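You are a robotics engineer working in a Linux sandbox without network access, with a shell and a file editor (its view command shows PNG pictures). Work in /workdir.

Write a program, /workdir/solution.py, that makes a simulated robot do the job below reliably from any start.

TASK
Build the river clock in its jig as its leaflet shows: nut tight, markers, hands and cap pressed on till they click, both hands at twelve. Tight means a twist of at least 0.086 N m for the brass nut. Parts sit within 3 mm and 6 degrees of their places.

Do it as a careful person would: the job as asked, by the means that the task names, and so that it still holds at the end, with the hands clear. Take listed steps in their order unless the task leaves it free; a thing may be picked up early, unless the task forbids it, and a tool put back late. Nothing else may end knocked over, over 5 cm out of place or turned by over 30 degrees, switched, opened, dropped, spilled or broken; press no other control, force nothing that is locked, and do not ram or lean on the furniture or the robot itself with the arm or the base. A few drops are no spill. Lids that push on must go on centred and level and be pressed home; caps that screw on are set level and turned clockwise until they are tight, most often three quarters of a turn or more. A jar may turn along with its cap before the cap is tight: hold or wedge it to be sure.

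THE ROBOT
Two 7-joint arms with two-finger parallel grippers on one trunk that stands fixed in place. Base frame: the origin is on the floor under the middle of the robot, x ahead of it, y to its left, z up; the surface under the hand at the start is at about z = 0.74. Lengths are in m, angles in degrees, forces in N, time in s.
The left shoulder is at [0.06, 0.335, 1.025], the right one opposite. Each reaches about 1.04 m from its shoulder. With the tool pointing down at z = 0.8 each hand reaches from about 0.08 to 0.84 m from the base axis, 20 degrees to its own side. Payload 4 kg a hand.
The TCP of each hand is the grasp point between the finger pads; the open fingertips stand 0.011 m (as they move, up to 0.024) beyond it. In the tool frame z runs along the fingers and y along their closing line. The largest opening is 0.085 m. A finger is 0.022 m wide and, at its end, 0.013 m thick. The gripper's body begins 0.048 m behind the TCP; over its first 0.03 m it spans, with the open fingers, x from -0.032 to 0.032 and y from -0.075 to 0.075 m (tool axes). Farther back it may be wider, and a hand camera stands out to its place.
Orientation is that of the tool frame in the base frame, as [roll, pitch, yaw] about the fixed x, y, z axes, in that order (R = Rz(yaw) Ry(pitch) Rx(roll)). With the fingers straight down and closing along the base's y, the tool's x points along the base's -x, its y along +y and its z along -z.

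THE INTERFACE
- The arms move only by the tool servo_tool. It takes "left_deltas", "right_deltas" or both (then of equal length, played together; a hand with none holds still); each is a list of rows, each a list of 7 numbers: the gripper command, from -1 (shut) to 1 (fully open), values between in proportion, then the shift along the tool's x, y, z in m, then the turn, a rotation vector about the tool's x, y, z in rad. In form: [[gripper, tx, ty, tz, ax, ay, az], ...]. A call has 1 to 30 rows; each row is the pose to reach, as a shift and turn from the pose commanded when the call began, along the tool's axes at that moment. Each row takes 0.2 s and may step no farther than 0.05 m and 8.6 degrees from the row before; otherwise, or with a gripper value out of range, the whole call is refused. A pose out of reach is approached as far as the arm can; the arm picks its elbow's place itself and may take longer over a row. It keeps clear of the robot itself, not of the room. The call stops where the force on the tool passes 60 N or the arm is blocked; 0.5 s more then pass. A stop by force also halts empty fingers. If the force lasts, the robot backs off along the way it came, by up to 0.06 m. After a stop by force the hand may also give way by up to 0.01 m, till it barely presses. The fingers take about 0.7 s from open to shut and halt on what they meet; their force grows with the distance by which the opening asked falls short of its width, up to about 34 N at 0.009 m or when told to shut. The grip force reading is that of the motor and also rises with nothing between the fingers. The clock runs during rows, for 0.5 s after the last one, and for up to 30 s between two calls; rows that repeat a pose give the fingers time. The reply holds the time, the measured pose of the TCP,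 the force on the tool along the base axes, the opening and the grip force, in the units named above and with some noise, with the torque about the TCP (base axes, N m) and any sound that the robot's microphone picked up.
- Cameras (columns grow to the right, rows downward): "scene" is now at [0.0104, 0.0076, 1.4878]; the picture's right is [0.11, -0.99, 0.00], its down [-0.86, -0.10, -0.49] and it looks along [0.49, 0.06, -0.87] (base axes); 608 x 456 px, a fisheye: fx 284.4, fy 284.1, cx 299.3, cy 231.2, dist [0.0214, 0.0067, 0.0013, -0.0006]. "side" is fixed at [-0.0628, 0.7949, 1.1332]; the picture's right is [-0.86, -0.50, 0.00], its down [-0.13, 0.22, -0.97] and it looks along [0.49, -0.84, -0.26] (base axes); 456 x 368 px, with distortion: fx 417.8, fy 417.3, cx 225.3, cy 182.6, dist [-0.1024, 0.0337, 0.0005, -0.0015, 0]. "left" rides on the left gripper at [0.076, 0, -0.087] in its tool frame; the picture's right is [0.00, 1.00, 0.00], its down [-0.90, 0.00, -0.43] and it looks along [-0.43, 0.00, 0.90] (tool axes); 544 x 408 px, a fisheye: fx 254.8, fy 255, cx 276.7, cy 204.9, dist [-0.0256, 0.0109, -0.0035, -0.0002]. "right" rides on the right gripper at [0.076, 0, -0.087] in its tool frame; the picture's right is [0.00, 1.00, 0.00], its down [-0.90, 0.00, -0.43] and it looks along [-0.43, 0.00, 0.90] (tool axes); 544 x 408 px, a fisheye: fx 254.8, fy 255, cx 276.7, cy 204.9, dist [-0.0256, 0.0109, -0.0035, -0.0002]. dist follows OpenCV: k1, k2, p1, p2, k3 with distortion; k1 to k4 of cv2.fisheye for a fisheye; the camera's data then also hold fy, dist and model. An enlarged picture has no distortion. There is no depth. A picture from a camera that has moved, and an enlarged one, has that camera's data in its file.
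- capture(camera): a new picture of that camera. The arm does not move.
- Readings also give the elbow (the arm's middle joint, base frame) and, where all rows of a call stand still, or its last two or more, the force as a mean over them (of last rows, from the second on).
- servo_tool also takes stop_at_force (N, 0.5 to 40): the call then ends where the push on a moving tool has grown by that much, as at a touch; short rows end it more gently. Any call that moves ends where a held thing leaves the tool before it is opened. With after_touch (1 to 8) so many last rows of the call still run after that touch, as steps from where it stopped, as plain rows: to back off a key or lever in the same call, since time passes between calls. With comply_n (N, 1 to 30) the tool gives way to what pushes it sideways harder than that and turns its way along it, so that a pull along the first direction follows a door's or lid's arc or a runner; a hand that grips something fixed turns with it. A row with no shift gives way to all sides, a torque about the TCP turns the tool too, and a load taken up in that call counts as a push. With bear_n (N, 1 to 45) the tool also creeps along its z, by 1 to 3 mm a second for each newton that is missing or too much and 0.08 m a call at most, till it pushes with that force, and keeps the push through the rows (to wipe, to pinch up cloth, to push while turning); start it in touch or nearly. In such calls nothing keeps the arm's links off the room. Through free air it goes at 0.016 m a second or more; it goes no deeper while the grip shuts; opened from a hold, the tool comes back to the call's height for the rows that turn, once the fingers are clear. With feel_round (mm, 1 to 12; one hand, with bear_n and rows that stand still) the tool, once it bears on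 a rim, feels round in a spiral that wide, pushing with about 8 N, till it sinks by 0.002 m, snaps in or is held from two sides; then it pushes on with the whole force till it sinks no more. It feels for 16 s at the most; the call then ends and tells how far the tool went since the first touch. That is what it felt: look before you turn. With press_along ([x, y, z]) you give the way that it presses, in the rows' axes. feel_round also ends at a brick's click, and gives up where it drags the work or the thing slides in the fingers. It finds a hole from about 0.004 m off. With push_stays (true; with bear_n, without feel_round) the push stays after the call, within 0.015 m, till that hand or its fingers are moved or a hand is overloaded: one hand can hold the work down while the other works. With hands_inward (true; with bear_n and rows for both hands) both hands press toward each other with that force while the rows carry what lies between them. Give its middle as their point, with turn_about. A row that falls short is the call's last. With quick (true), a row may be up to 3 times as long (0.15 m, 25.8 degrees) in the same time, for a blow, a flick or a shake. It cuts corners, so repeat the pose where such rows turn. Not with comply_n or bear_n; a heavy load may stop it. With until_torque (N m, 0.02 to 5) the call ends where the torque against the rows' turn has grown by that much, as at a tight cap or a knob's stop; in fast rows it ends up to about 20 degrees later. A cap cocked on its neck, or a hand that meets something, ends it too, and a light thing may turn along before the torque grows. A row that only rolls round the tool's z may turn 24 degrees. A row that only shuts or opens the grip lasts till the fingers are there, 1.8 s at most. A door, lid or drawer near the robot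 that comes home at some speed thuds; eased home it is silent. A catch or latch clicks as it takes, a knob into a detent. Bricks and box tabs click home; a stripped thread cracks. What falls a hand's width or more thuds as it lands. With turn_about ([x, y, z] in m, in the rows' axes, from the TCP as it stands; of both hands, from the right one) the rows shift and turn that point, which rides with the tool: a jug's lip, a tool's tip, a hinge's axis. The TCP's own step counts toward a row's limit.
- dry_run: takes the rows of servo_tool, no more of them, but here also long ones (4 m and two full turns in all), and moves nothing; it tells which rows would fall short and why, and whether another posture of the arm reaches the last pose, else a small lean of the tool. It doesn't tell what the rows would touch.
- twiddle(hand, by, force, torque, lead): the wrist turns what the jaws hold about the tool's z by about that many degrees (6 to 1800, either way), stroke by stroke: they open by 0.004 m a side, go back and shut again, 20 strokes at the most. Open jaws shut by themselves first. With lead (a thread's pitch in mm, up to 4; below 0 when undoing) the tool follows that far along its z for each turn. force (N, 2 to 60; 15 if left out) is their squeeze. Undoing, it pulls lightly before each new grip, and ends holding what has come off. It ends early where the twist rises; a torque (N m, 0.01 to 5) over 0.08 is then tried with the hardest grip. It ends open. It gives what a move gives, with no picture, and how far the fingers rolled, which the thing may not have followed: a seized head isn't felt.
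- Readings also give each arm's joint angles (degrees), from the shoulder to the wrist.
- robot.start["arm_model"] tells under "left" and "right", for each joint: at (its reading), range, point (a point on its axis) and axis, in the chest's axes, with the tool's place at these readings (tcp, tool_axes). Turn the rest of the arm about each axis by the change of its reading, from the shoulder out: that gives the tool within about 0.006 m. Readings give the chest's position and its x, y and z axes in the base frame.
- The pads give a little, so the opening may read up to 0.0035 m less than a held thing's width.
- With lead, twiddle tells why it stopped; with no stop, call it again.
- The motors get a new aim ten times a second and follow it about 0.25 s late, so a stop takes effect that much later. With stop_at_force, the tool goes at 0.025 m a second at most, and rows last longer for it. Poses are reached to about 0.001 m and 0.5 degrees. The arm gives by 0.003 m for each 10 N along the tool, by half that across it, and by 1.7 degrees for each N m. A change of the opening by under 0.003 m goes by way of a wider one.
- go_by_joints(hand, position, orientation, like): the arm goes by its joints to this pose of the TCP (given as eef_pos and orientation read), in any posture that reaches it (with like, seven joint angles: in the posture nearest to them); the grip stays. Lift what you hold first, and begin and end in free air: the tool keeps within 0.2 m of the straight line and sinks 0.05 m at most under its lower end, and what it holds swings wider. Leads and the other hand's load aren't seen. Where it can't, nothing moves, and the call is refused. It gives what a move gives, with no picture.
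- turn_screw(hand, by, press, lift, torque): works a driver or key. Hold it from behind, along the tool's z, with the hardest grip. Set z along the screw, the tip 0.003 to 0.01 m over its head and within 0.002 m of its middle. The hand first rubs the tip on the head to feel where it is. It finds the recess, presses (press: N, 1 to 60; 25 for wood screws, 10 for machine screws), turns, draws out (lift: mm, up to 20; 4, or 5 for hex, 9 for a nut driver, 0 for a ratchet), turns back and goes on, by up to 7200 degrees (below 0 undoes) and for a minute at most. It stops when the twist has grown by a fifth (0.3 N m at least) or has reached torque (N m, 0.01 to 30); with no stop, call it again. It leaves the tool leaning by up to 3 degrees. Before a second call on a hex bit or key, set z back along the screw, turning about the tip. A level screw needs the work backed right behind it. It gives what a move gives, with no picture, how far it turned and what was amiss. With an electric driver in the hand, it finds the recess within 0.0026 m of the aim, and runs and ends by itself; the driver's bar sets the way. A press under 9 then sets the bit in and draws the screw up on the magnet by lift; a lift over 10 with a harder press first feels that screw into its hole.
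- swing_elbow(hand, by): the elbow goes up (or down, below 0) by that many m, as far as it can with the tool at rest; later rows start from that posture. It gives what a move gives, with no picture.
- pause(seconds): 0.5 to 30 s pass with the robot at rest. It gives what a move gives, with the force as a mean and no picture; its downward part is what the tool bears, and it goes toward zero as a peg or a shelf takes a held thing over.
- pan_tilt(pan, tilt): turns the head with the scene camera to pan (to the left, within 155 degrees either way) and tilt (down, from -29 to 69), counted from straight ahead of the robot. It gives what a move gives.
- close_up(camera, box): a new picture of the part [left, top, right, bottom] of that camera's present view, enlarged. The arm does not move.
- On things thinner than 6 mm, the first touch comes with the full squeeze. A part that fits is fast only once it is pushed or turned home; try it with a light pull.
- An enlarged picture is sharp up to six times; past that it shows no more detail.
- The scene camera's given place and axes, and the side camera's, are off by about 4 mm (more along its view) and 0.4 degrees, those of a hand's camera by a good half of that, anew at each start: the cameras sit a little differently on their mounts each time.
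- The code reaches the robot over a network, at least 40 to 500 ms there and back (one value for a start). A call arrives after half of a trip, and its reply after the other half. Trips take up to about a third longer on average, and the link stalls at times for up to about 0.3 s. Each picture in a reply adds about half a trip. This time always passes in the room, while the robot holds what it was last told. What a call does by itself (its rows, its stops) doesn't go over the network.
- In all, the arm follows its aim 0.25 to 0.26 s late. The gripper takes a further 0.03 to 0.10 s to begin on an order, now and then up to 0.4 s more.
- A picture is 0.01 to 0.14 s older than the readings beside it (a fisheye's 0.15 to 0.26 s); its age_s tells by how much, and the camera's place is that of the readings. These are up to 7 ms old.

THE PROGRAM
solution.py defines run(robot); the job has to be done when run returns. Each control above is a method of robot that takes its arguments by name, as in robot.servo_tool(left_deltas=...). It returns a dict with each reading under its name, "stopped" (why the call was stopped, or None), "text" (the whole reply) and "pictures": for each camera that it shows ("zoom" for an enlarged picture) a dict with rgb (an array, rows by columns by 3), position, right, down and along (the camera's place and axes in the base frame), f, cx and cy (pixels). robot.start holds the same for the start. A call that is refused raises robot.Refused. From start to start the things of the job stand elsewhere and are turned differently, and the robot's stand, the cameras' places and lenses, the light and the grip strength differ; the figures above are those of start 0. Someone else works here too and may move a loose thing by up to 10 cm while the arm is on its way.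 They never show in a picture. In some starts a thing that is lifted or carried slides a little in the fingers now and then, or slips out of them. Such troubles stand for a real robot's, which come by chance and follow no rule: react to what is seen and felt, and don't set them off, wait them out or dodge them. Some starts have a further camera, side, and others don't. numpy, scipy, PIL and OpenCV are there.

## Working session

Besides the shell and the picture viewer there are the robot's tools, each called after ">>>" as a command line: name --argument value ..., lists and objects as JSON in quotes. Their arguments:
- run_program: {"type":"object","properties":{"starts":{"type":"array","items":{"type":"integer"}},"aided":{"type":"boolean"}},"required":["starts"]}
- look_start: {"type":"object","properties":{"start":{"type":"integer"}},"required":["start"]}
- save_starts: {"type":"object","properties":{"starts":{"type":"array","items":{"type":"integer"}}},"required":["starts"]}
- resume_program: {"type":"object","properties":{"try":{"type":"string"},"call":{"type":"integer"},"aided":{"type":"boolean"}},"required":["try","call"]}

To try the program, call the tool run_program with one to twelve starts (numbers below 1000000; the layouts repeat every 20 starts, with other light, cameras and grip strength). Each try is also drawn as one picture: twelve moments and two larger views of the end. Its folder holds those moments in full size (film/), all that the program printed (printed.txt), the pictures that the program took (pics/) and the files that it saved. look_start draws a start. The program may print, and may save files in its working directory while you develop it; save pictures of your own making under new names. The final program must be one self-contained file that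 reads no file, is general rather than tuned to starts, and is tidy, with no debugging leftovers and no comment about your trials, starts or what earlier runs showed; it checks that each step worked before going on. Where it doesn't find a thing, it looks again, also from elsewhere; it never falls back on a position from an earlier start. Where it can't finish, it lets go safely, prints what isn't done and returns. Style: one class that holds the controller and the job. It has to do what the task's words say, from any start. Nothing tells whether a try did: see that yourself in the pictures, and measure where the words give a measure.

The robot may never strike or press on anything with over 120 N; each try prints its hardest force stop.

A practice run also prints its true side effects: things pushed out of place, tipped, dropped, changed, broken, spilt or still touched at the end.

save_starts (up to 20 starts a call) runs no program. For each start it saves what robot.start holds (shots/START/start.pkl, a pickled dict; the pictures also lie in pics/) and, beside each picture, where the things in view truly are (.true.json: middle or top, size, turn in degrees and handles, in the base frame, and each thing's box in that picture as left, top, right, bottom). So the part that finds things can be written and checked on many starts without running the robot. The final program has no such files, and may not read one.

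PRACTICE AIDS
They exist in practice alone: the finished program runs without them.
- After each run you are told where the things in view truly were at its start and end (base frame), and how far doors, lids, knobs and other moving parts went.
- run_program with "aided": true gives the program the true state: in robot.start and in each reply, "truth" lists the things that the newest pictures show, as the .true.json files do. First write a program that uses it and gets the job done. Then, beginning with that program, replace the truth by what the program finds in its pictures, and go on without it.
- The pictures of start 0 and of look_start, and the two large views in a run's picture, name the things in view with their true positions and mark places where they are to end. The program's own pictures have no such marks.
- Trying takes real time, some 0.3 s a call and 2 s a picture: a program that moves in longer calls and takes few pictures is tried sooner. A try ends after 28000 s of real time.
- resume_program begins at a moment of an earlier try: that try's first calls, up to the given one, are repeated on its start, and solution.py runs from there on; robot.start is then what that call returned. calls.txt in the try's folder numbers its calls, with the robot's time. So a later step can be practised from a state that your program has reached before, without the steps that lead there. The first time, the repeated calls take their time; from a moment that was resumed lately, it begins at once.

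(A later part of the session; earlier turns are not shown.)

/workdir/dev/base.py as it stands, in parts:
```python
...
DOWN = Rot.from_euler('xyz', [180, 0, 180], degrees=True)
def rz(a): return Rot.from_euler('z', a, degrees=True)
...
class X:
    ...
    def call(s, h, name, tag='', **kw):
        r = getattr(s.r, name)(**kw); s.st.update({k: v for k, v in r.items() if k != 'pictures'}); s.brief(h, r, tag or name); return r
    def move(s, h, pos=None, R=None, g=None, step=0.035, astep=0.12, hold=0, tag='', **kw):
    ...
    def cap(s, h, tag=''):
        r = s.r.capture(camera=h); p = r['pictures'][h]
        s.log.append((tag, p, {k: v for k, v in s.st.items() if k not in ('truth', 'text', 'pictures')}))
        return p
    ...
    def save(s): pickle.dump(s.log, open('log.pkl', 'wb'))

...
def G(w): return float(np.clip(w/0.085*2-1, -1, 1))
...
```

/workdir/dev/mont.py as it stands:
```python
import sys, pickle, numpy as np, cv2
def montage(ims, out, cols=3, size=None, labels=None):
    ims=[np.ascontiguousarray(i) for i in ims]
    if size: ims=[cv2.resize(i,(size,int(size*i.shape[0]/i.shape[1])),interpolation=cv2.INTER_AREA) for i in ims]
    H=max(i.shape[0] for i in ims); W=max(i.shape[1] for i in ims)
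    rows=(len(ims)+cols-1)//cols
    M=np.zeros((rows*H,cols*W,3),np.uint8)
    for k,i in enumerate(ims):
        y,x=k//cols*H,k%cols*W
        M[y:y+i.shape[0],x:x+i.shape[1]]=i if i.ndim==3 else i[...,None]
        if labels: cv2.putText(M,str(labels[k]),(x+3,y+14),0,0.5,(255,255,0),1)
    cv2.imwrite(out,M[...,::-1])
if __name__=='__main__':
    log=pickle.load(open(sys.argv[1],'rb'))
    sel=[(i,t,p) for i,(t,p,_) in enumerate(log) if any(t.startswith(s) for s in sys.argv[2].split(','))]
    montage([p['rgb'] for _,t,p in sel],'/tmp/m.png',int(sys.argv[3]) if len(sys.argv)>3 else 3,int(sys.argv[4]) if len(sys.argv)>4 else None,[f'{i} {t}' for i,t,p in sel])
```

>>> run_program --starts '[2,3,4,5,7,8,9,11,13,16,18,19]' --aided true

```text
start 2: the program crashed; ended at 32 s after 25 calls; force stops 0; side effects: none; picture: runs/018_start2/film.png
truly, at the start (base frame, m): clock movement middle [0.388, 0.263, 0.772], turned -76.0 degrees; river dial middle [0.599, 0.29, 0.799], turned -100.0 degrees; rubber washer middle [0.554, -0.144, 0.757], turned -60.0 degrees; steel washer middle [0.499, -0.176, 0.757], turned -60.0 degrees; brass hour marker middle [0.36, -0.106, 0.755], turned -85.0 degrees; maple hour marker middle [0.364, -0.143, 0.755], turned -85.0 degrees; maple hour marker middle [0.367, -0.181, 0.755], turned -85.0 degrees; brass hour marker middle [0.37, -0.219, 0.755], turned -85.0 degrees; maple hour marker middle [0.374, -0.257, 0.755], turned -85.0 degrees; maple hour marker middle [0.377, -0.295, 0.755], turned -85.0 degrees; brass hour marker middle [0.402, -0.102, 0.755], turned -85.0 degrees; maple hour marker middle [0.405, -0.14, 0.755], turned -85.0 degrees; maple hour marker middle [0.409, -0.177, 0.755], turned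 -85.0 degrees; brass hour marker middle [0.412, -0.215, 0.755], turned -85.0 degrees; maple hour marker middle [0.416, -0.253, 0.755], turned -85.0 degrees; maple hour marker middle [0.419, -0.291, 0.755], turned -85.0 degrees
truly, at the end (base frame, m): clock movement middle [0.388, 0.263, 0.772], turned -76.0 degrees; river dial middle [0.599, 0.29, 0.799], turned -100.0 degrees; rubber washer middle [0.554, -0.144, 0.757], turned -60.0 degrees; steel washer middle [0.499, -0.176, 0.757], turned -60.0 degrees; brass hour marker middle [0.36, -0.106, 0.755], turned -85.0 degrees; maple hour marker middle [0.364, -0.143, 0.755], turned -85.0 degrees; maple hour marker middle [0.367, -0.181, 0.755], turned -85.0 degrees; brass hour marker middle [0.37, -0.219, 0.755], turned -85.0 degrees; maple hour marker middle [0.374, -0.257, 0.755], turned -85.0 degrees; maple hour marker middle [0.377, -0.295, 0.755], turned -85.0 degrees; brass hour marker middle [0.402, -0.102, 0.755], turned -85.0 degrees; maple hour marker middle [0.405, -0.14, 0.755], turned -85.0 degrees; maple hour marker middle [0.409, -0.177, 0.755], turned -85.0 degrees; brass hour marker middle [0.412, -0.215, 0.755], turned -85.0 degrees; maple hour marker middle [0.416, -0.253, 0.755], turned -85.0 degrees; maple hour marker middle [0.419, -0.291, 0.755], turned -85.0 degrees
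Traceback (most recent call last):
  File "solution.py", line 128, in run
    ease(h,at(0.03,-0.09)+[0,0,0.14],R,g=G(0.06)); x.zoom(h,at(-0.03,-0.09),0.14,'parts'); x.tipzoom(h,'Rf60',0.05)
    ~~~~^^^^^^^^^^^^^^^^^^^^^^^^^^^^^^^^^^^^^^^^^
  File "solution.py", line 112, in ease
    x.call(h,'servo_tool',**{h+'_deltas':rows}); x.cmd[h]=(P,R0)
    ~~~~~~^^^^^^^^^^^^^^^^^^^^^^^^^^^^^^^^^^^^^
  File "solution.py", line 34, in call
    r = getattr(s.r, name)(**kw); s.st.update({k: v for k, v in r.items() if k != 'pictures'}); s.brief(h, r, tag or name); return r
Refused: row 1 steps farther than a row can; nothing moved

start 3: the program crashed; ended at 25 s after 25 calls; force stops 0; side effects: none; picture: runs/018_start3/film.png
truly, at the start (base frame, m): clock movement middle [0.432, 0.22, 0.772], turned -125.0 degrees; river dial middle [0.416, 0.421, 0.799], turned -124.0 degrees; rubber washer middle [0.609, -0.119, 0.757], turned -93.0 degrees; steel washer middle [0.545, -0.116, 0.757], turned -93.0 degrees; brass hour marker middle [0.351, -0.151, 0.755], turned -80.0 degrees; maple hour marker middle [0.358, -0.188, 0.755], turned -80.0 degrees; maple hour marker middle [0.364, -0.225, 0.755], turned -80.0 degrees; brass hour marker middle [0.371, -0.263, 0.755], turned -80.0 degrees; maple hour marker middle [0.377, -0.3, 0.755], turned -80.0 degrees; maple hour marker middle [0.384, -0.338, 0.755], turned -80.0 degrees; brass hour marker middle [0.392, -0.143, 0.755], turned -80.0 degrees; maple hour marker middle [0.399, -0.181, 0.755], turned -80.0 degrees; maple hour marker middle [0.405, -0.218, 0.755], turned -80.0 degrees; brass hour marker middle [0.412, -0.256, 0.755], turned -80.0 degrees; maple hour marker middle [0.418, -0.293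, 0.755], turned -80.0 degrees; maple hour marker middle [0.425, -0.331, 0.755], turned -80.0 degrees
truly, at the end (base frame, m): clock movement middle [0.432, 0.22, 0.772], turned -125.0 degrees; river dial middle [0.416, 0.421, 0.799], turned -124.0 degrees; rubber washer middle [0.609, -0.119, 0.757], turned -93.0 degrees; steel washer middle [0.545, -0.116, 0.757], turned -93.0 degrees; brass hour marker middle [0.351, -0.151, 0.755], turned -80.0 degrees; maple hour marker middle [0.358, -0.188, 0.755], turned -80.0 degrees; maple hour marker middle [0.364, -0.225, 0.755], turned -80.0 degrees; brass hour marker middle [0.371, -0.263, 0.755], turned -80.0 degrees; maple hour marker middle [0.377, -0.3, 0.755], turned -80.0 degrees; maple hour marker middle [0.384, -0.338, 0.755], turned -80.0 degrees; brass hour marker middle [0.392, -0.143, 0.755], turned -80.0 degrees; maple hour marker middle [0.399, -0.181, 0.755], turned -80.0 degrees; maple hour marker middle [0.405, -0.218, 0.755], turned -80.0 degrees; brass hour marker middle [0.412, -0.256, 0.755], turned -80.0 degrees; maple hour marker middle [0.418, -0.293, 0.755], turned -80.0 degrees; maple hour marker middle [0.425, -0.331, 0.755], turned -80.0 degrees
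Traceback (most recent call last):
  File "solution.py", line 128, in run
    ease(h,at(0.03,-0.09)+[0,0,0.14],R,g=G(0.06)); x.zoom(h,at(-0.03,-0.09),0.14,'parts'); x.tipzoom(h,'Rf60',0.05)
    ~~~~^^^^^^^^^^^^^^^^^^^^^^^^^^^^^^^^^^^^^^^^^
  File "solution.py", line 112, in ease
    x.call(h,'servo_tool',**{h+'_deltas':rows}); x.cmd[h]=(P,R0)
    ~~~~~~^^^^^^^^^^^^^^^^^^^^^^^^^^^^^^^^^^^^^
  File "solution.py", line 34, in call
    r = getattr(s.r, name)(**kw); s.st.update({k: v for k, v in r.items() if k != 'pictures'}); s.brief(h, r, tag or name); return r
Refused: row 1 steps farther than a row can; nothing moved

start 4: the program crashed; ended at 52 s after 44 calls; force stops 0; side effects: none; picture: runs/018_start4/film.png
truly, at the start (base frame, m): clock movement middle [0.38, 0.289, 0.772], turned -98.0 degrees; river dial middle [0.546, 0.268, 0.799], turned -111.0 degrees; rubber washer middle [0.614, -0.104, 0.757], turned -89.0 degrees; steel washer middle [0.55, -0.104, 0.757], turned -89.0 degrees; brass hour marker middle [0.375, -0.071, 0.755], turned -98.0 degrees; maple hour marker middle [0.37, -0.108, 0.755], turned -98.0 degrees; maple hour marker middle [0.364, -0.146, 0.755], turned -98.0 degrees; brass hour marker middle [0.358, -0.183, 0.755], turned -98.0 degrees; maple hour marker middle [0.353, -0.221, 0.755], turned -98.0 degrees; maple hour marker middle [0.347, -0.259, 0.755], turned -98.0 degrees; brass hour marker middle [0.417, -0.077, 0.755], turned -98.0 degrees; maple hour marker middle [0.411, -0.114, 0.755], turned -98.0 degrees; maple hour marker middle [0.406, -0.152, 0.755], turned -98.0 degrees; brass hour marker middle [0.4, -0.189, 0.755], turned -98.0 degrees; maple hour marker middle [0.394, -0.227,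 0.755], turned -98.0 degrees; maple hour marker middle [0.389, -0.265, 0.755], turned -98.0 degrees
truly, at the end (base frame, m): clock movement middle [0.38, 0.289, 0.772], turned -98.0 degrees; river dial middle [0.546, 0.268, 0.799], turned -111.0 degrees; rubber washer middle [0.614, -0.104, 0.757], turned -89.0 degrees; steel washer middle [0.55, -0.104, 0.757], turned -89.0 degrees; brass hour marker middle [0.375, -0.071, 0.755], turned -98.0 degrees; maple hour marker middle [0.37, -0.108, 0.755], turned -98.0 degrees; maple hour marker middle [0.364, -0.146, 0.755], turned -98.0 degrees; brass hour marker middle [0.358, -0.183, 0.755], turned -98.0 degrees; maple hour marker middle [0.353, -0.221, 0.755], turned -98.0 degrees; maple hour marker middle [0.347, -0.259, 0.755], turned -98.0 degrees; brass hour marker middle [0.417, -0.077, 0.755], turned -98.0 degrees; maple hour marker middle [0.411, -0.114, 0.755], turned -98.0 degrees; maple hour marker middle [0.406, -0.152, 0.755], turned -98.0 degrees; brass hour marker middle [0.4, -0.189, 0.755], turned -98.0 degrees; maple hour marker middle [0.394, -0.227, 0.755], turned -98.0 degrees; maple hour marker middle [0.389, -0.265, 0.755], turned -98.0 degrees
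Traceback (most recent call last):
  File "solution.py", line 130, in run
    P=at(u,v); ease(h,P+[0,0,0.055],R,g=G(w+0.014)); x.zoom(h,P+rz(a).apply([0.015*(n in('hour','minute')),0,0]),0.045,n)
               ~~~~^^^^^^^^^^^^^^^^^^^^^^^^^^^^^^^^
  File "solution.py", line 112, in ease
    x.call(h,'servo_tool',**{h+'_deltas':rows}); x.cmd[h]=(P,R0)
    ~~~~~~^^^^^^^^^^^^^^^^^^^^^^^^^^^^^^^^^^^^^
  File "solution.py", line 34, in call
    r = getattr(s.r, name)(**kw); s.st.update({k: v for k, v in r.items() if k != 'pictures'}); s.brief(h, r, tag or name); return r
Refused: row 1 steps farther than a row can; nothing moved

start 5: the program crashed; ended at 37 s after 25 calls; force stops 0; side effects: none; picture: runs/018_start5/film.png
truly, at the start (base frame, m): clock movement middle [0.377, 0.261, 0.772], turned -109.0 degrees; river dial middle [0.549, 0.27, 0.799], turned -120.0 degrees; rubber washer middle [0.672, -0.15, 0.757], turned -113.0 degrees; steel washer middle [0.613, -0.126, 0.757], turned -113.0 degrees; brass hour marker middle [0.348, -0.092, 0.755], turned -77.0 degrees; maple hour marker middle [0.356, -0.129, 0.755], turned -77.0 degrees; maple hour marker middle [0.364, -0.167, 0.755], turned -77.0 degrees; brass hour marker middle [0.373, -0.204, 0.755], turned -77.0 degrees; maple hour marker middle [0.381, -0.241, 0.755], turned -77.0 degrees; maple hour marker middle [0.389, -0.278, 0.755], turned -77.0 degrees; brass hour marker middle [0.388, -0.083, 0.755], turned -77.0 degrees; maple hour marker middle [0.397, -0.12, 0.755], turned -77.0 degrees; maple hour marker middle [0.405, -0.157, 0.755], turned -77.0 degrees; brass hour marker middle [0.414, -0.194, 0.755], turned -77.0 degrees; maple hour marker middle [0.422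, -0.231, 0.755], turned -77.0 degrees; maple hour marker middle [0.43, -0.268, 0.755], turned -77.0 degrees
truly, at the end (base frame, m): clock movement middle [0.377, 0.261, 0.772], turned -109.0 degrees; river dial middle [0.549, 0.27, 0.799], turned -120.0 degrees; rubber washer middle [0.672, -0.15, 0.757], turned -113.0 degrees; steel washer middle [0.613, -0.126, 0.757], turned -113.0 degrees; brass hour marker middle [0.348, -0.092, 0.755], turned -77.0 degrees; maple hour marker middle [0.356, -0.129, 0.755], turned -77.0 degrees; maple hour marker middle [0.364, -0.167, 0.755], turned -77.0 degrees; brass hour marker middle [0.373, -0.204, 0.755], turned -77.0 degrees; maple hour marker middle [0.381, -0.241, 0.755], turned -77.0 degrees; maple hour marker middle [0.389, -0.278, 0.755], turned -77.0 degrees; brass hour marker middle [0.388, -0.083, 0.755], turned -77.0 degrees; maple hour marker middle [0.397, -0.12, 0.755], turned -77.0 degrees; maple hour marker middle [0.405, -0.157, 0.755], turned -77.0 degrees; brass hour marker middle [0.414, -0.194, 0.755], turned -77.0 degrees; maple hour marker middle [0.422, -0.231, 0.755], turned -77.0 degrees; maple hour marker middle [0.43, -0.268, 0.755], turned -77.0 degrees
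Traceback (most recent call last):
  File "solution.py", line 128, in run
    ease(h,at(0.03,-0.09)+[0,0,0.14],R,g=G(0.06)); x.zoom(h,at(-0.03,-0.09),0.14,'parts'); x.tipzoom(h,'Rf60',0.05)
    ~~~~^^^^^^^^^^^^^^^^^^^^^^^^^^^^^^^^^^^^^^^^^
  File "solution.py", line 112, in ease
    x.call(h,'servo_tool',**{h+'_deltas':rows}); x.cmd[h]=(P,R0)
    ~~~~~~^^^^^^^^^^^^^^^^^^^^^^^^^^^^^^^^^^^^^
  File "solution.py", line 34, in call
    r = getattr(s.r, name)(**kw); s.st.update({k: v for k, v in r.items() if k != 'pictures'}); s.brief(h, r, tag or name); return r
Refused: row 1 steps farther than a row can; nothing moved

start 7: the program crashed; ended at 59 s after 44 calls; force stops 0; side effects: none; picture: runs/018_start7/film.png
truly, at the start (base frame, m): clock movement middle [0.373, 0.248, 0.772], turned -78.0 degrees; river dial middle [0.552, 0.374, 0.799], turned -110.0 degrees; rubber washer middle [0.643, -0.115, 0.757], turned -101.0 degrees; steel washer middle [0.58, -0.103, 0.757], turned -101.0 degrees; brass hour marker middle [0.406, -0.086, 0.755], turned -99.0 degrees; maple hour marker middle [0.401, -0.124, 0.755], turned -99.0 degrees; maple hour marker middle [0.395, -0.161, 0.755], turned -99.0 degrees; brass hour marker middle [0.389, -0.199, 0.755], turned -99.0 degrees; maple hour marker middle [0.384, -0.236, 0.755], turned -99.0 degrees; maple hour marker middle [0.378, -0.274, 0.755], turned -99.0 degrees; brass hour marker middle [0.448, -0.092, 0.755], turned -99.0 degrees; maple hour marker middle [0.442, -0.13, 0.755], turned -99.0 degrees; maple hour marker middle [0.436, -0.168, 0.755], turned -99.0 degrees; brass hour marker middle [0.431, -0.205, 0.755], turned -99.0 degrees; maple hour marker middle [0.425, -0.243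, 0.755], turned -99.0 degrees; maple hour marker middle [0.419, -0.28, 0.755], turned -99.0 degrees
truly, at the end (base frame, m): clock movement middle [0.373, 0.248, 0.772], turned -78.0 degrees; river dial middle [0.552, 0.374, 0.799], turned -110.0 degrees; rubber washer middle [0.643, -0.115, 0.757], turned -101.0 degrees; steel washer middle [0.58, -0.103, 0.757], turned -101.0 degrees; brass hour marker middle [0.406, -0.086, 0.755], turned -99.0 degrees; maple hour marker middle [0.401, -0.124, 0.755], turned -99.0 degrees; maple hour marker middle [0.395, -0.161, 0.755], turned -99.0 degrees; brass hour marker middle [0.389, -0.199, 0.755], turned -99.0 degrees; maple hour marker middle [0.384, -0.236, 0.755], turned -99.0 degrees; maple hour marker middle [0.378, -0.274, 0.755], turned -99.0 degrees; brass hour marker middle [0.448, -0.092, 0.755], turned -99.0 degrees; maple hour marker middle [0.442, -0.13, 0.755], turned -99.0 degrees; maple hour marker middle [0.436, -0.168, 0.755], turned -99.0 degrees; brass hour marker middle [0.431, -0.205, 0.755], turned -99.0 degrees; maple hour marker middle [0.425, -0.243, 0.755], turned -99.0 degrees; maple hour marker middle [0.419, -0.28, 0.755], turned -99.0 degrees
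Traceback (most recent call last):
  File "solution.py", line 130, in run
    P=at(u,v); ease(h,P+[0,0,0.055],R,g=G(w+0.014)); x.zoom(h,P+rz(a).apply([0.015*(n in('hour','minute')),0,0]),0.045,n)
               ~~~~^^^^^^^^^^^^^^^^^^^^^^^^^^^^^^^^
  File "solution.py", line 112, in ease
    x.call(h,'servo_tool',**{h+'_deltas':rows}); x.cmd[h]=(P,R0)
    ~~~~~~^^^^^^^^^^^^^^^^^^^^^^^^^^^^^^^^^^^^^
  File "solution.py", line 34, in call
    r = getattr(s.r, name)(**kw); s.st.update({k: v for k, v in r.items() if k != 'pictures'}); s.brief(h, r, tag or name); return r
Refused: row 1 steps farther than a row can; nothing moved

start 8: the program crashed; ended at 51 s after 44 calls; force stops 0; side effects: none; picture: runs/018_start8/film.png
truly, at the start (base frame, m): clock movement middle [0.359, 0.274, 0.772], turned -77.0 degrees; river dial middle [0.534, 0.337, 0.799], turned -65.0 degrees; rubber washer middle [0.632, -0.119, 0.757], turned -94.0 degrees; steel washer middle [0.568, -0.115, 0.757], turned -94.0 degrees; brass hour marker middle [0.403, -0.109, 0.755], turned -99.0 degrees; maple hour marker middle [0.398, -0.147, 0.755], turned -99.0 degrees; maple hour marker middle [0.392, -0.184, 0.755], turned -99.0 degrees; brass hour marker middle [0.386, -0.222, 0.755], turned -99.0 degrees; maple hour marker middle [0.38, -0.259, 0.755], turned -99.0 degrees; maple hour marker middle [0.374, -0.297, 0.755], turned -99.0 degrees; brass hour marker middle [0.445, -0.116, 0.755], turned -99.0 degrees; maple hour marker middle [0.439, -0.153, 0.755], turned -99.0 degrees; maple hour marker middle [0.433, -0.191, 0.755], turned -99.0 degrees; brass hour marker middle [0.427, -0.228, 0.755], turned -99.0 degrees; maple hour marker middle [0.422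, -0.266, 0.755], turned -99.0 degrees; maple hour marker middle [0.416, -0.303, 0.755], turned -99.0 degrees
truly, at the end (base frame, m): clock movement middle [0.359, 0.274, 0.772], turned -77.0 degrees; river dial middle [0.534, 0.337, 0.799], turned -65.0 degrees; rubber washer middle [0.632, -0.119, 0.757], turned -94.0 degrees; steel washer middle [0.568, -0.115, 0.757], turned -94.0 degrees; brass hour marker middle [0.403, -0.109, 0.755], turned -99.0 degrees; maple hour marker middle [0.398, -0.147, 0.755], turned -99.0 degrees; maple hour marker middle [0.392, -0.184, 0.755], turned -99.0 degrees; brass hour marker middle [0.386, -0.222, 0.755], turned -99.0 degrees; maple hour marker middle [0.38, -0.259, 0.755], turned -99.0 degrees; maple hour marker middle [0.374, -0.297, 0.755], turned -99.0 degrees; brass hour marker middle [0.445, -0.116, 0.755], turned -99.0 degrees; maple hour marker middle [0.439, -0.153, 0.755], turned -99.0 degrees; maple hour marker middle [0.433, -0.191, 0.755], turned -99.0 degrees; brass hour marker middle [0.427, -0.228, 0.755], turned -99.0 degrees; maple hour marker middle [0.422, -0.266, 0.755], turned -99.0 degrees; maple hour marker middle [0.416, -0.303, 0.755], turned -99.0 degrees
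Traceback (most recent call last):
  File "solution.py", line 130, in run
    P=at(u,v); ease(h,P+[0,0,0.055],R,g=G(w+0.014)); x.zoom(h,P+rz(a).apply([0.015*(n in('hour','minute')),0,0]),0.045,n)
               ~~~~^^^^^^^^^^^^^^^^^^^^^^^^^^^^^^^^
  File "solution.py", line 112, in ease
    x.call(h,'servo_tool',**{h+'_deltas':rows}); x.cmd[h]=(P,R0)
    ~~~~~~^^^^^^^^^^^^^^^^^^^^^^^^^^^^^^^^^^^^^
  File "solution.py", line 34, in call
    r = getattr(s.r, name)(**kw); s.st.update({k: v for k, v in r.items() if k != 'pictures'}); s.brief(h, r, tag or name); return r
Refused: row 1 steps farther than a row can; nothing moved

start 9: the program crashed; ended at 28 s after 25 calls; force stops 0; side effects: none; picture: runs/018_start9/film.png
truly, at the start (base frame, m): clock movement middle [0.378, 0.217, 0.772], turned -106.0 degrees; river dial middle [0.572, 0.303, 0.799], turned -122.0 degrees; rubber washer middle [0.616, -0.14, 0.757], turned -83.0 degrees; steel washer middle [0.553, -0.148, 0.757], turned -83.0 degrees; brass hour marker middle [0.404, -0.128, 0.755], turned -90.0 degrees; maple hour marker middle [0.404, -0.166, 0.755], turned -90.0 degrees; maple hour marker middle [0.404, -0.204, 0.755], turned -90.0 degrees; brass hour marker middle [0.404, -0.242, 0.755], turned -90.0 degrees; maple hour marker middle [0.404, -0.28, 0.755], turned -90.0 degrees; maple hour marker middle [0.404, -0.318, 0.755], turned -90.0 degrees; brass hour marker middle [0.446, -0.128, 0.755], turned -90.0 degrees; maple hour marker middle [0.446, -0.166, 0.755], turned -90.0 degrees; maple hour marker middle [0.446, -0.204, 0.755], turned -90.0 degrees; brass hour marker middle [0.446, -0.242, 0.755], turned -90.0 degrees; maple hour marker middle [0.446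, -0.28, 0.755], turned -90.0 degrees; maple hour marker middle [0.446, -0.318, 0.755], turned -90.0 degrees
truly, at the end (base frame, m): clock movement middle [0.378, 0.217, 0.772], turned -106.0 degrees; river dial middle [0.572, 0.303, 0.799], turned -122.0 degrees; rubber washer middle [0.616, -0.14, 0.757], turned -83.0 degrees; steel washer middle [0.553, -0.148, 0.757], turned -83.0 degrees; brass hour marker middle [0.404, -0.128, 0.755], turned -90.0 degrees; maple hour marker middle [0.404, -0.166, 0.755], turned -90.0 degrees; maple hour marker middle [0.404, -0.204, 0.755], turned -90.0 degrees; brass hour marker middle [0.404, -0.242, 0.755], turned -90.0 degrees; maple hour marker middle [0.404, -0.28, 0.755], turned -90.0 degrees; maple hour marker middle [0.404, -0.318, 0.755], turned -90.0 degrees; brass hour marker middle [0.446, -0.128, 0.755], turned -90.0 degrees; maple hour marker middle [0.446, -0.166, 0.755], turned -90.0 degrees; maple hour marker middle [0.446, -0.204, 0.755], turned -90.0 degrees; brass hour marker middle [0.446, -0.242, 0.755], turned -90.0 degrees; maple hour marker middle [0.446, -0.28, 0.755], turned -90.0 degrees; maple hour marker middle [0.446, -0.318, 0.755], turned -90.0 degrees
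Traceback (most recent call last):
  File "solution.py", line 128, in run
    ease(h,at(0.03,-0.09)+[0,0,0.14],R,g=G(0.06)); x.zoom(h,at(-0.03,-0.09),0.14,'parts'); x.tipzoom(h,'Rf60',0.05)
    ~~~~^^^^^^^^^^^^^^^^^^^^^^^^^^^^^^^^^^^^^^^^^
  File "solution.py", line 112, in ease
    x.call(h,'servo_tool',**{h+'_deltas':rows}); x.cmd[h]=(P,R0)
    ~~~~~~^^^^^^^^^^^^^^^^^^^^^^^^^^^^^^^^^^^^^
  File "solution.py", line 34, in call
    r = getattr(s.r, name)(**kw); s.st.update({k: v for k, v in r.items() if k != 'pictures'}); s.brief(h, r, tag or name); return r
Refused: row 1 steps farther than a row can; nothing moved

start 11: the program ran to its end; ended at 67 s after 56 calls; force stops 0; side effects: none; picture: runs/018_start11/film.png
truly, at the start (base frame, m): clock movement middle [0.357, 0.216, 0.772], turned -95.0 degrees; river dial middle [0.495, 0.409, 0.799], turned -56.0 degrees; rubber washer middle [0.592, -0.105, 0.757], turned -90.0 degrees; steel washer middle [0.528, -0.105, 0.757], turned -90.0 degrees; brass hour marker middle [0.348, -0.141, 0.755], turned -69.0 degrees; maple hour marker middle [0.362, -0.176, 0.755], turned -69.0 degrees; maple hour marker middle [0.375, -0.212, 0.755], turned -69.0 degrees; brass hour marker middle [0.389, -0.247, 0.755], turned -69.0 degrees; maple hour marker middle [0.403, -0.283, 0.755], turned -69.0 degrees; maple hour marker middle [0.416, -0.318, 0.755], turned -69.0 degrees; brass hour marker middle [0.388, -0.126, 0.755], turned -69.0 degrees; maple hour marker middle [0.401, -0.161, 0.755], turned -69.0 degrees; maple hour marker middle [0.415, -0.197, 0.755], turned -69.0 degrees; brass hour marker middle [0.428, -0.232, 0.755], turned -69.0 degrees; maple hour marker middle [0.442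, -0.268, 0.755], turned -69.0 degrees; maple hour marker middle [0.455, -0.303, 0.755], turned -69.0 degrees
truly, at the end (base frame, m): clock movement middle [0.357, 0.216, 0.772], turned -95.0 degrees; river dial middle [0.495, 0.409, 0.799], turned -56.0 degrees; rubber washer middle [0.592, -0.105, 0.757], turned -90.0 degrees; steel washer middle [0.528, -0.105, 0.757], turned -90.0 degrees; brass hour marker middle [0.348, -0.141, 0.755], turned -69.0 degrees; maple hour marker middle [0.362, -0.176, 0.755], turned -69.0 degrees; maple hour marker middle [0.375, -0.212, 0.755], turned -69.0 degrees; brass hour marker middle [0.389, -0.247, 0.755], turned -69.0 degrees; maple hour marker middle [0.403, -0.283, 0.755], turned -69.0 degrees; maple hour marker middle [0.416, -0.318, 0.755], turned -69.0 degrees; brass hour marker middle [0.388, -0.126, 0.755], turned -69.0 degrees; maple hour marker middle [0.401, -0.161, 0.755], turned -69.0 degrees; maple hour marker middle [0.415, -0.197, 0.755], turned -69.0 degrees; brass hour marker middle [0.428, -0.232, 0.755], turned -69.0 degrees; maple hour marker middle [0.442, -0.268, 0.755], turned -69.0 degrees; maple hour marker middle [0.455, -0.303, 0.755], turned -69.0 degrees

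start 13: the program crashed; ended at 27 s after 25 calls; force stops 0; side effects: none; picture: runs/018_start13/film.png
truly, at the start (base frame, m): clock movement middle [0.378, 0.235, 0.772], turned -112.0 degrees; river dial middle [0.557, 0.276, 0.799], turned -65.0 degrees; rubber washer middle [0.592, -0.092, 0.757], turned -82.0 degrees; steel washer middle [0.528, -0.1, 0.757], turned -82.0 degrees; brass hour marker middle [0.406, -0.098, 0.755], turned -97.0 degrees; maple hour marker middle [0.402, -0.135, 0.755], turned -97.0 degrees; maple hour marker middle [0.397, -0.173, 0.755], turned -97.0 degrees; brass hour marker middle [0.392, -0.211, 0.755], turned -97.0 degrees; maple hour marker middle [0.387, -0.249, 0.755], turned -97.0 degrees; maple hour marker middle [0.383, -0.286, 0.755], turned -97.0 degrees; brass hour marker middle [0.448, -0.103, 0.755], turned -97.0 degrees; maple hour marker middle [0.443, -0.141, 0.755], turned -97.0 degrees; maple hour marker middle [0.438, -0.178, 0.755], turned -97.0 degrees; brass hour marker middle [0.434, -0.216, 0.755], turned -97.0 degrees; maple hour marker middle [0.429, -0.254, 0.755], turned -97.0 degrees; maple hour marker middle [0.424, -0.291, 0.755], turned -97.0 degrees
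truly, at the end (base frame, m): clock movement middle [0.378, 0.235, 0.772], turned -112.0 degrees; river dial middle [0.557, 0.276, 0.799], turned -65.0 degrees; rubber washer middle [0.592, -0.092, 0.757], turned -82.0 degrees; steel washer middle [0.528, -0.1, 0.757], turned -82.0 degrees; brass hour marker middle [0.406, -0.098, 0.755], turned -97.0 degrees; maple hour marker middle [0.402, -0.135, 0.755], turned -97.0 degrees; maple hour marker middle [0.397, -0.173, 0.755], turned -97.0 degrees; brass hour marker middle [0.392, -0.211, 0.755], turned -97.0 degrees; maple hour marker middle [0.387, -0.249, 0.755], turned -97.0 degrees; maple hour marker middle [0.383, -0.286, 0.755], turned -97.0 degrees; brass hour marker middle [0.448, -0.103, 0.755], turned -97.0 degrees; maple hour marker middle [0.443, -0.141, 0.755], turned -97.0 degrees; maple hour marker middle [0.438, -0.178, 0.755], turned -97.0 degrees; brass hour marker middle [0.434, -0.216, 0.755], turned -97.0 degrees; maple hour marker middle [0.429, -0.254, 0.755], turned -97.0 degrees; maple hour marker middle [0.424, -0.291, 0.755], turned -97.0 degrees
Traceback (most recent call last):
  File "solution.py", line 128, in run
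    ease(h,at(0.03,-0.09)+[0,0,0.14],R,g=G(0.06)); x.zoom(h,at(-0.03,-0.09),0.14,'parts'); x.tipzoom(h,'Rf60',0.05)
    ~~~~^^^^^^^^^^^^^^^^^^^^^^^^^^^^^^^^^^^^^^^^^
  File "solution.py", line 112, in ease
    x.call(h,'servo_tool',**{h+'_deltas':rows}); x.cmd[h]=(P,R0)
    ~~~~~~^^^^^^^^^^^^^^^^^^^^^^^^^^^^^^^^^^^^^
  File "solution.py", line 34, in call
    r = getattr(s.r, name)(**kw); s.st.update({k: v for k, v in r.items() if k != 'pictures'}); s.brief(h, r, tag or name); return r
Refused: row 1 steps farther than a row can; nothing moved

start 16: the program crashed; ended at 33 s after 25 calls; force stops 0; side effects: none; picture: runs/018_start16/film.png
truly, at the start (base frame, m): clock movement middle [0.387, 0.275, 0.772], turned -66.0 degrees; river dial middle [0.551, 0.352, 0.799], turned -69.0 degrees; rubber washer middle [0.589, -0.083, 0.757], turned -85.0 degrees; steel washer middle [0.525, -0.089, 0.757], turned -85.0 degrees; brass hour marker middle [0.402, -0.118, 0.755], turned -103.0 degrees; maple hour marker middle [0.393, -0.155, 0.755], turned -103.0 degrees; maple hour marker middle [0.384, -0.192, 0.755], turned -103.0 degrees; brass hour marker middle [0.375, -0.229, 0.755], turned -103.0 degrees; maple hour marker middle [0.367, -0.266, 0.755], turned -103.0 degrees; maple hour marker middle [0.358, -0.303, 0.755], turned -103.0 degrees; brass hour marker middle [0.443, -0.128, 0.755], turned -103.0 degrees; maple hour marker middle [0.434, -0.165, 0.755], turned -103.0 degrees; maple hour marker middle [0.425, -0.202, 0.755], turned -103.0 degrees; brass hour marker middle [0.416, -0.239, 0.755], turned -103.0 degrees; maple hour marker middle [0.407, -0.276, 0.755], turned -103.0 degrees; maple hour marker middle [0.399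, -0.313, 0.755], turned -103.0 degrees
truly, at the end (base frame, m): clock movement middle [0.387, 0.275, 0.772], turned -66.0 degrees; river dial middle [0.551, 0.352, 0.799], turned -69.0 degrees; rubber washer middle [0.589, -0.083, 0.757], turned -85.0 degrees; steel washer middle [0.525, -0.089, 0.757], turned -85.0 degrees; brass hour marker middle [0.402, -0.118, 0.755], turned -103.0 degrees; maple hour marker middle [0.393, -0.155, 0.755], turned -103.0 degrees; maple hour marker middle [0.384, -0.192, 0.755], turned -103.0 degrees; brass hour marker middle [0.375, -0.229, 0.755], turned -103.0 degrees; maple hour marker middle [0.367, -0.266, 0.755], turned -103.0 degrees; maple hour marker middle [0.358, -0.303, 0.755], turned -103.0 degrees; brass hour marker middle [0.443, -0.128, 0.755], turned -103.0 degrees; maple hour marker middle [0.434, -0.165, 0.755], turned -103.0 degrees; maple hour marker middle [0.425, -0.202, 0.755], turned -103.0 degrees; brass hour marker middle [0.416, -0.239, 0.755], turned -103.0 degrees; maple hour marker middle [0.407, -0.276, 0.755], turned -103.0 degrees; maple hour marker middle [0.399, -0.313, 0.755], turned -103.0 degrees
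Traceback (most recent call last):
  File "solution.py", line 128, in run
    ease(h,at(0.03,-0.09)+[0,0,0.14],R,g=G(0.06)); x.zoom(h,at(-0.03,-0.09),0.14,'parts'); x.tipzoom(h,'Rf60',0.05)
    ~~~~^^^^^^^^^^^^^^^^^^^^^^^^^^^^^^^^^^^^^^^^^
  File "solution.py", line 112, in ease
    x.call(h,'servo_tool',**{h+'_deltas':rows}); x.cmd[h]=(P,R0)
    ~~~~~~^^^^^^^^^^^^^^^^^^^^^^^^^^^^^^^^^^^^^
  File "solution.py", line 34, in call
    r = getattr(s.r, name)(**kw); s.st.update({k: v for k, v in r.items() if k != 'pictures'}); s.brief(h, r, tag or name); return r
Refused: row 1 steps farther than a row can; nothing moved

start 18: the program crashed; ended at 29 s after 25 calls; force stops 0; side effects: none; picture: runs/018_start18/film.png
truly, at the start (base frame, m): clock movement middle [0.459, 0.226, 0.772], turned -125.0 degrees; river dial middle [0.507, 0.406, 0.799], turned -69.0 degrees; rubber washer middle [0.574, -0.116, 0.757], turned -91.0 degrees; steel washer middle [0.51, -0.115, 0.757], turned -91.0 degrees; brass hour marker middle [0.395, -0.133, 0.755], turned -92.0 degrees; maple hour marker middle [0.394, -0.171, 0.755], turned -92.0 degrees; maple hour marker middle [0.392, -0.208, 0.755], turned -92.0 degrees; brass hour marker middle [0.391, -0.246, 0.755], turned -92.0 degrees; maple hour marker middle [0.39, -0.284, 0.755], turned -92.0 degrees; maple hour marker middle [0.389, -0.322, 0.755], turned -92.0 degrees; brass hour marker middle [0.437, -0.134, 0.755], turned -92.0 degrees; maple hour marker middle [0.436, -0.172, 0.755], turned -92.0 degrees; maple hour marker middle [0.434, -0.21, 0.755], turned -92.0 degrees; brass hour marker middle [0.433, -0.248, 0.755], turned -92.0 degrees; maple hour marker middle [0.432, -0.286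, 0.755], turned -92.0 degrees; maple hour marker middle [0.431, -0.324, 0.755], turned -92.0 degrees
truly, at the end (base frame, m): clock movement middle [0.459, 0.226, 0.772], turned -125.0 degrees; river dial middle [0.507, 0.406, 0.799], turned -69.0 degrees; rubber washer middle [0.574, -0.116, 0.757], turned -91.0 degrees; steel washer middle [0.51, -0.115, 0.757], turned -91.0 degrees; brass hour marker middle [0.395, -0.133, 0.755], turned -92.0 degrees; maple hour marker middle [0.394, -0.171, 0.755], turned -92.0 degrees; maple hour marker middle [0.392, -0.208, 0.755], turned -92.0 degrees; brass hour marker middle [0.391, -0.246, 0.755], turned -92.0 degrees; maple hour marker middle [0.39, -0.284, 0.755], turned -92.0 degrees; maple hour marker middle [0.389, -0.322, 0.755], turned -92.0 degrees; brass hour marker middle [0.437, -0.134, 0.755], turned -92.0 degrees; maple hour marker middle [0.436, -0.172, 0.755], turned -92.0 degrees; maple hour marker middle [0.434, -0.21, 0.755], turned -92.0 degrees; brass hour marker middle [0.433, -0.248, 0.755], turned -92.0 degrees; maple hour marker middle [0.432, -0.286, 0.755], turned -92.0 degrees; maple hour marker middle [0.431, -0.324, 0.755], turned -92.0 degrees
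Traceback (most recent call last):
  File "solution.py", line 128, in run
    ease(h,at(0.03,-0.09)+[0,0,0.14],R,g=G(0.06)); x.zoom(h,at(-0.03,-0.09),0.14,'parts'); x.tipzoom(h,'Rf60',0.05)
    ~~~~^^^^^^^^^^^^^^^^^^^^^^^^^^^^^^^^^^^^^^^^^
  File "solution.py", line 112, in ease
    x.call(h,'servo_tool',**{h+'_deltas':rows}); x.cmd[h]=(P,R0)
    ~~~~~~^^^^^^^^^^^^^^^^^^^^^^^^^^^^^^^^^^^^^
  File "solution.py", line 34, in call
    r = getattr(s.r, name)(**kw); s.st.update({k: v for k, v in r.items() if k != 'pictures'}); s.brief(h, r, tag or name); return r
Refused: row 1 steps farther than a row can; nothing moved

start 19: the program crashed; ended at 29 s after 25 calls; force stops 0; side effects: none; picture: runs/018_start19/film.png
truly, at the start (base frame, m): clock movement middle [0.393, 0.23, 0.772], turned -123.0 degrees; river dial middle [0.469, 0.412, 0.799], turned -75.0 degrees; rubber washer middle [0.592, -0.105, 0.757], turned -90.0 degrees; steel washer middle [0.528, -0.105, 0.757], turned -90.0 degrees; brass hour marker middle [0.401, -0.086, 0.755], turned -105.0 degrees; maple hour marker middle [0.392, -0.123, 0.755], turned -105.0 degrees; maple hour marker middle [0.382, -0.16, 0.755], turned -105.0 degrees; brass hour marker middle [0.372, -0.196, 0.755], turned -105.0 degrees; maple hour marker middle [0.363, -0.233, 0.755], turned -105.0 degrees; maple hour marker middle [0.353, -0.27, 0.755], turned -105.0 degrees; brass hour marker middle [0.442, -0.097, 0.755], turned -105.0 degrees; maple hour marker middle [0.432, -0.133, 0.755], turned -105.0 degrees; maple hour marker middle [0.423, -0.17, 0.755], turned -105.0 degrees; brass hour marker middle [0.413, -0.207, 0.755], turned -105.0 degrees; maple hour marker middle [0.403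, -0.244, 0.755], turned -105.0 degrees; maple hour marker middle [0.394, -0.281, 0.755], turned -105.0 degrees
truly, at the end (base frame, m): clock movement middle [0.393, 0.23, 0.772], turned -123.0 degrees; river dial middle [0.469, 0.412, 0.799], turned -75.0 degrees; rubber washer middle [0.592, -0.105, 0.757], turned -90.0 degrees; steel washer middle [0.528, -0.105, 0.757], turned -90.0 degrees; brass hour marker middle [0.401, -0.086, 0.755], turned -105.0 degrees; maple hour marker middle [0.392, -0.123, 0.755], turned -105.0 degrees; maple hour marker middle [0.382, -0.16, 0.755], turned -105.0 degrees; brass hour marker middle [0.372, -0.196, 0.755], turned -105.0 degrees; maple hour marker middle [0.363, -0.233, 0.755], turned -105.0 degrees; maple hour marker middle [0.353, -0.27, 0.755], turned -105.0 degrees; brass hour marker middle [0.442, -0.097, 0.755], turned -105.0 degrees; maple hour marker middle [0.432, -0.133, 0.755], turned -105.0 degrees; maple hour marker middle [0.423, -0.17, 0.755], turned -105.0 degrees; brass hour marker middle [0.413, -0.207, 0.755], turned -105.0 degrees; maple hour marker middle [0.403, -0.244, 0.755], turned -105.0 degrees; maple hour marker middle [0.394, -0.281, 0.755], turned -105.0 degrees
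Traceback (most recent call last):
  File "solution.py", line 128, in run
    ease(h,at(0.03,-0.09)+[0,0,0.14],R,g=G(0.06)); x.zoom(h,at(-0.03,-0.09),0.14,'parts'); x.tipzoom(h,'Rf60',0.05)
    ~~~~^^^^^^^^^^^^^^^^^^^^^^^^^^^^^^^^^^^^^^^^^
  File "solution.py", line 112, in ease
    x.call(h,'servo_tool',**{h+'_deltas':rows}); x.cmd[h]=(P,R0)
    ~~~~~~^^^^^^^^^^^^^^^^^^^^^^^^^^^^^^^^^^^^^
  File "solution.py", line 34, in call
    r = getattr(s.r, name)(**kw); s.st.update({k: v for k, v in r.items() if k != 'pictures'}); s.brief(h, r, tag or name); return r
Refused: row 1 steps farther than a row can; nothing moved
```

```bash
cd /workdir; ls runs | tail -12; python3 dev/mont.py runs/018_start5/log.pkl scene,jig,pocket,L,mov,dial,parts,R,rub,st,nut,cap,hour,min,mark,bra,map 7 280
```

```text
018_start11
018_start13
018_start16
018_start18
018_start19
018_start2
018_start3
018_start4
018_start5
018_start7
018_start8
018_start9Traceback (most recent call last):
  File "/workdir/dev/mont.py", line 14, in <module>
    log=pickle.load(open(sys.argv[1],'rb'))
                    ~~~~^^^^^^^^^^^^^^^^^^
FileNotFoundError: [Errno 2] No such file or directory: 'runs/018_start5/log.pkl'
```

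```bash
cd /workdir && cat > dev/e15.py <<'EOF'
def run(robot):
    x = X(robot); x.q=True
    h='right'
    x.move('right',[0.42,-0.33,1.05],DOWN)
    x.move(h,[0.634,-0.21,0.918],rz(-3)*DOWN,g=G(0.06),step=0.04)
    print(x.st['text'][-600:])
EOF
cat dev/base.py dev/e15.py > solution.py; tail -3 runs/018_start3/calls.txt; ls runs/018_start3/film
```

```text
22 21.8 s close_up
23 23.2 s servo_tool
24 25.0 s servo_tool
00_0s.png
01_0s.png
02_5s.png
03_5s.png
04_12s.png
05_12s.png
06_18s.png
07_18s.png
08_23s.png
09_23s.png
10_25s.png
11_25s.png
```

>>> run_program --starts '[3]'

```text
start 3: the program ran to its end; ended at 3 s after 2 calls; force stops 0; side effects: none; picture: runs/019_start3/film.png
truly, at the start (base frame, m): clock movement middle [0.432, 0.22, 0.772], turned -125.0 degrees; river dial middle [0.416, 0.421, 0.799], turned -124.0 degrees; rubber washer middle [0.609, -0.119, 0.757], turned -93.0 degrees; steel washer middle [0.545, -0.116, 0.757], turned -93.0 degrees; brass hour marker middle [0.351, -0.151, 0.755], turned -80.0 degrees; maple hour marker middle [0.358, -0.188, 0.755], turned -80.0 degrees; maple hour marker middle [0.364, -0.225, 0.755], turned -80.0 degrees; brass hour marker middle [0.371, -0.263, 0.755], turned -80.0 degrees; maple hour marker middle [0.377, -0.3, 0.755], turned -80.0 degrees; maple hour marker middle [0.384, -0.338, 0.755], turned -80.0 degrees; brass hour marker middle [0.392, -0.143, 0.755], turned -80.0 degrees; maple hour marker middle [0.399, -0.181, 0.755], turned -80.0 degrees; maple hour marker middle [0.405, -0.218, 0.755], turned -80.0 degrees; brass hour marker middle [0.412, -0.256, 0.755], turned -80.0 degrees; maple hour marker middle [0.418, -0.293, 0.755], turned -80.0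 degrees; maple hour marker middle [0.425, -0.331, 0.755], turned -80.0 degrees
truly, at the end (base frame, m): clock movement middle [0.432, 0.22, 0.772], turned -125.0 degrees; river dial middle [0.416, 0.421, 0.799], turned -124.0 degrees; rubber washer middle [0.609, -0.119, 0.757], turned -93.0 degrees; steel washer middle [0.545, -0.116, 0.757], turned -93.0 degrees; brass hour marker middle [0.351, -0.151, 0.755], turned -80.0 degrees; maple hour marker middle [0.358, -0.188, 0.755], turned -80.0 degrees; maple hour marker middle [0.364, -0.225, 0.755], turned -80.0 degrees; brass hour marker middle [0.371, -0.263, 0.755], turned -80.0 degrees; maple hour marker middle [0.377, -0.3, 0.755], turned -80.0 degrees; maple hour marker middle [0.384, -0.338, 0.755], turned -80.0 degrees; brass hour marker middle [0.392, -0.143, 0.755], turned -80.0 degrees; maple hour marker middle [0.399, -0.181, 0.755], turned -80.0 degrees; maple hour marker middle [0.405, -0.218, 0.755], turned -80.0 degrees; brass hour marker middle [0.412, -0.256, 0.755], turned -80.0 degrees; maple hour marker middle [0.418, -0.293, 0.755], turned -80.0 degrees; maple hour marker middle [0.425, -0.331, 0.755], turned -80.0 degrees
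move t 1.0 [0.4199, -0.3317, 1.0494] [180.0, 0.0, -179.9] F [0.5, 0.5, 0.6] M [-0.01, -0.03, -0.01] op 0.0851 0.1 q [-56.8, 33.3, -91.1, 95.9, 33.5, 85.7, 142.7] []
move t 2.8 [0.4404, -0.3242, 1.0409] [-179.7, 0.2, 179.5] F [-0.2, -0.1, 0.7] M [-0.02, 0.01, 0.0] op 0.0606 0.0 q [-51.6, 32.3, -83.8, 94.1, 32.7, 83.2, 144.0] ['the right upper arm leant on something, up to 33 N', 'stops so far: 1', 'stopped in row 3 (right hand): the arm was blocked (upper arm on something outside); the commanded pose is now the measured one']
force: [-0.2, -0.1, 0.7]
right_moment: [-0.02, 0.01, 0.0]
right_opening: 0.0606
right_grasp_force: 0.0
right_joint angles: [-51.6, 32.3, -83.8, 94.1, 32.7, 83.2, 144.0]
right_elbow: [0.1894, -0.5095, 1.3872]
right joints allow a turn about the tool's z of: [350.0, -60.0]
the right upper arm leant on something, up to 33 N
chest position: [0.0007, -0.0001, 1.0238]
chest axes: [[1.0, 0.0, 0.0], [0.0, 1.0, 0.0], [0.0, 0.0, 1.0]]
head pan, tilt: [6.8, 59.2]
stops so far: 1
stopped in row 3 (right hand): the arm was blocked (upper arm on something outside); the commanded pose is now the measured one
```

```bash
cd /workdir && cat > dev/e15.py <<'EOF'
def run(robot):
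    x = X(robot); x.q=True
    h='right'
    print(x.st['right_elbow'])
    x.call(h,'swing_elbow',hand=h,by=0.1); print(x.st['right_elbow'])
    for p,t in ((-60,20),(-90,10),(60,20)):
        x.call(h,'pan_tilt',pan=p,tilt=t); x.cap('scene','s')
    for P,a in (([0.42,-0.33,1.05],0),([0.66,-0.3,0.92],0),([0.66,-0.3,0.80],-23),([0.465,0.07,0.9],0),([0.465,0.07,0.9],-120),([0.465,0.07,0.9],0),([0.35,-0.34,0.8],20),([0.4,0.1,0.88],0),([0.55,-0.3,0.8],30),([0.35,-0.34,0.8],-15)):
        x.move(h,P,rz(a)*DOWN); print('   elbow',x.st['right_elbow'])
    x.save()
EOF
cat dev/base.py dev/e15.py > solution.py; python3 - <<'EOF'
import pickle
for i in range(20):
    s=pickle.load(open(f'shots/{i}/start.pkl','rb')); print(i,s['right_eef_pos'],s['right_elbow'],s['left_eef_pos'],s['left_elbow'],s['chest position'])
EOF
```

```text
0 [0.4655, -0.2809, 1.0298] [0.226, -0.4793, 1.3825] [0.4424, 0.127, 1.1182] [0.197, 0.3287, 1.4221] [-0.0, 0.0, 1.0262]
1 [0.4664, -0.2771, 1.041] [0.2226, -0.4754, 1.3811] [0.5129, 0.1784, 1.0417] [0.2684, 0.3713, 1.3838] [-0.0012, -0.0, 1.0253]
2 [0.4098, -0.2084, 1.1157] [0.1728, -0.4162, 1.4204] [0.451, 0.0916, 1.1202] [0.2066, 0.2882, 1.414] [0.0001, 0.0006, 1.0241]
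3 [0.4347, -0.3265, 1.088] [0.1835, -0.5141, 1.3803] [0.3729, 0.0481, 1.0426] [0.1814, 0.2871, 1.4274] [0.0007, -0.0001, 1.0238]
4 [0.4887, -0.2393, 1.035] [0.2462, -0.4324, 1.3897] [0.5308, 0.1175, 1.0133] [0.288, 0.3134, 1.3754] [0.0004, 0.0001, 1.0252]
5 [0.4625, -0.2863, 1.0768] [0.2019, -0.4656, 1.397] [0.5197, 0.1567, 1.0376] [0.2669, 0.3382, 1.3912] [0.0003, -0.001, 1.0256]
6 [0.4801, -0.2547, 1.0809] [0.2379, -0.4524, 1.3827] [0.4416, 0.1273, 1.0497] [0.2026, 0.3262, 1.4199] [0.0005, -0.0, 1.0259]
7 [0.5126, -0.3226, 1.0274] [0.2397, -0.471, 1.3809] [0.5195, 0.1584, 1.013] [0.2796, 0.3522, 1.3847] [-0.0004, 0.0014, 1.0248]
8 [0.4582, -0.2902, 1.0487] [0.1819, -0.4285, 1.4125] [0.4352, 0.1495, 1.0625] [0.1966, 0.3494, 1.4199] [0.0005, 0.0, 1.0258]
9 [0.4401, -0.3201, 1.077] [0.1786, -0.4916, 1.3992] [0.4536, 0.071, 1.0375] [0.2248, 0.278, 1.4082] [-0.0005, -0.0004, 1.0255]
10 [0.3947, -0.2366, 1.1068] [0.1386, -0.4198, 1.4289] [0.4365, 0.1481, 1.0757] [0.1737, 0.317, 1.425] [0.0004, -0.0004, 1.0256]
11 [0.5055, -0.3994, 1.0691] [0.2384, -0.2352, 1.3935] [0.5229, 0.1463, 1.0281] [0.2733, 0.3367, 1.3837] [-0.0002, 0.0007, 1.0247]
12 [0.4602, -0.291, 1.0702] [0.2213, -0.4895, 1.3786] [0.5285, 0.1275, 1.0244] [0.2952, 0.3357, 1.3745] [0.0014, 0.0012, 1.0251]
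13 [0.4572, -0.2944, 1.08] [0.208, -0.4896, 1.3869] [0.4329, 0.1527, 1.1161] [0.1685, 0.3164, 1.4311] [-0.0009, 0.0003, 1.0257]
14 [0.4592, -0.3624, 1.0985] [0.1641, -0.245, 1.4255] [0.5358, 0.0891, 1.0195] [0.2976, 0.2904, 1.3691] [-0.0002, -0.0006, 1.0259]
15 [0.4611, -0.2891, 1.0777] [0.2153, -0.4881, 1.3861] [0.4527, 0.078, 1.0807] [0.2139, 0.28, 1.4125] [0.0004, -0.0003, 1.0253]
16 [0.4722, -0.272, 1.0116] [0.24, -0.475, 1.3766] [0.4499, 0.0992, 1.0537] [0.2101, 0.2955, 1.4146] [-0.0004, 0.0006, 1.0257]
17 [0.4657, -0.2809, 1.0864] [0.1979, -0.4459, 1.4064] [0.4249, 0.1738, 1.116] [0.1566, 0.3368, 1.4322] [0.0002, 0.0003, 1.0254]
18 [0.4382, -0.3232, 1.0749] [0.1733, -0.4911, 1.3939] [0.4431, 0.1258, 1.0922] [0.1937, 0.3185, 1.4221] [0.0001, 0.0004, 1.0244]
19 [0.4774, -0.2614, 1.0382] [0.239, -0.4659, 1.3812] [0.5191, 0.1593, 1.0344] [0.269, 0.3448, 1.3908] [-0.001, -0.0, 1.0248]
```

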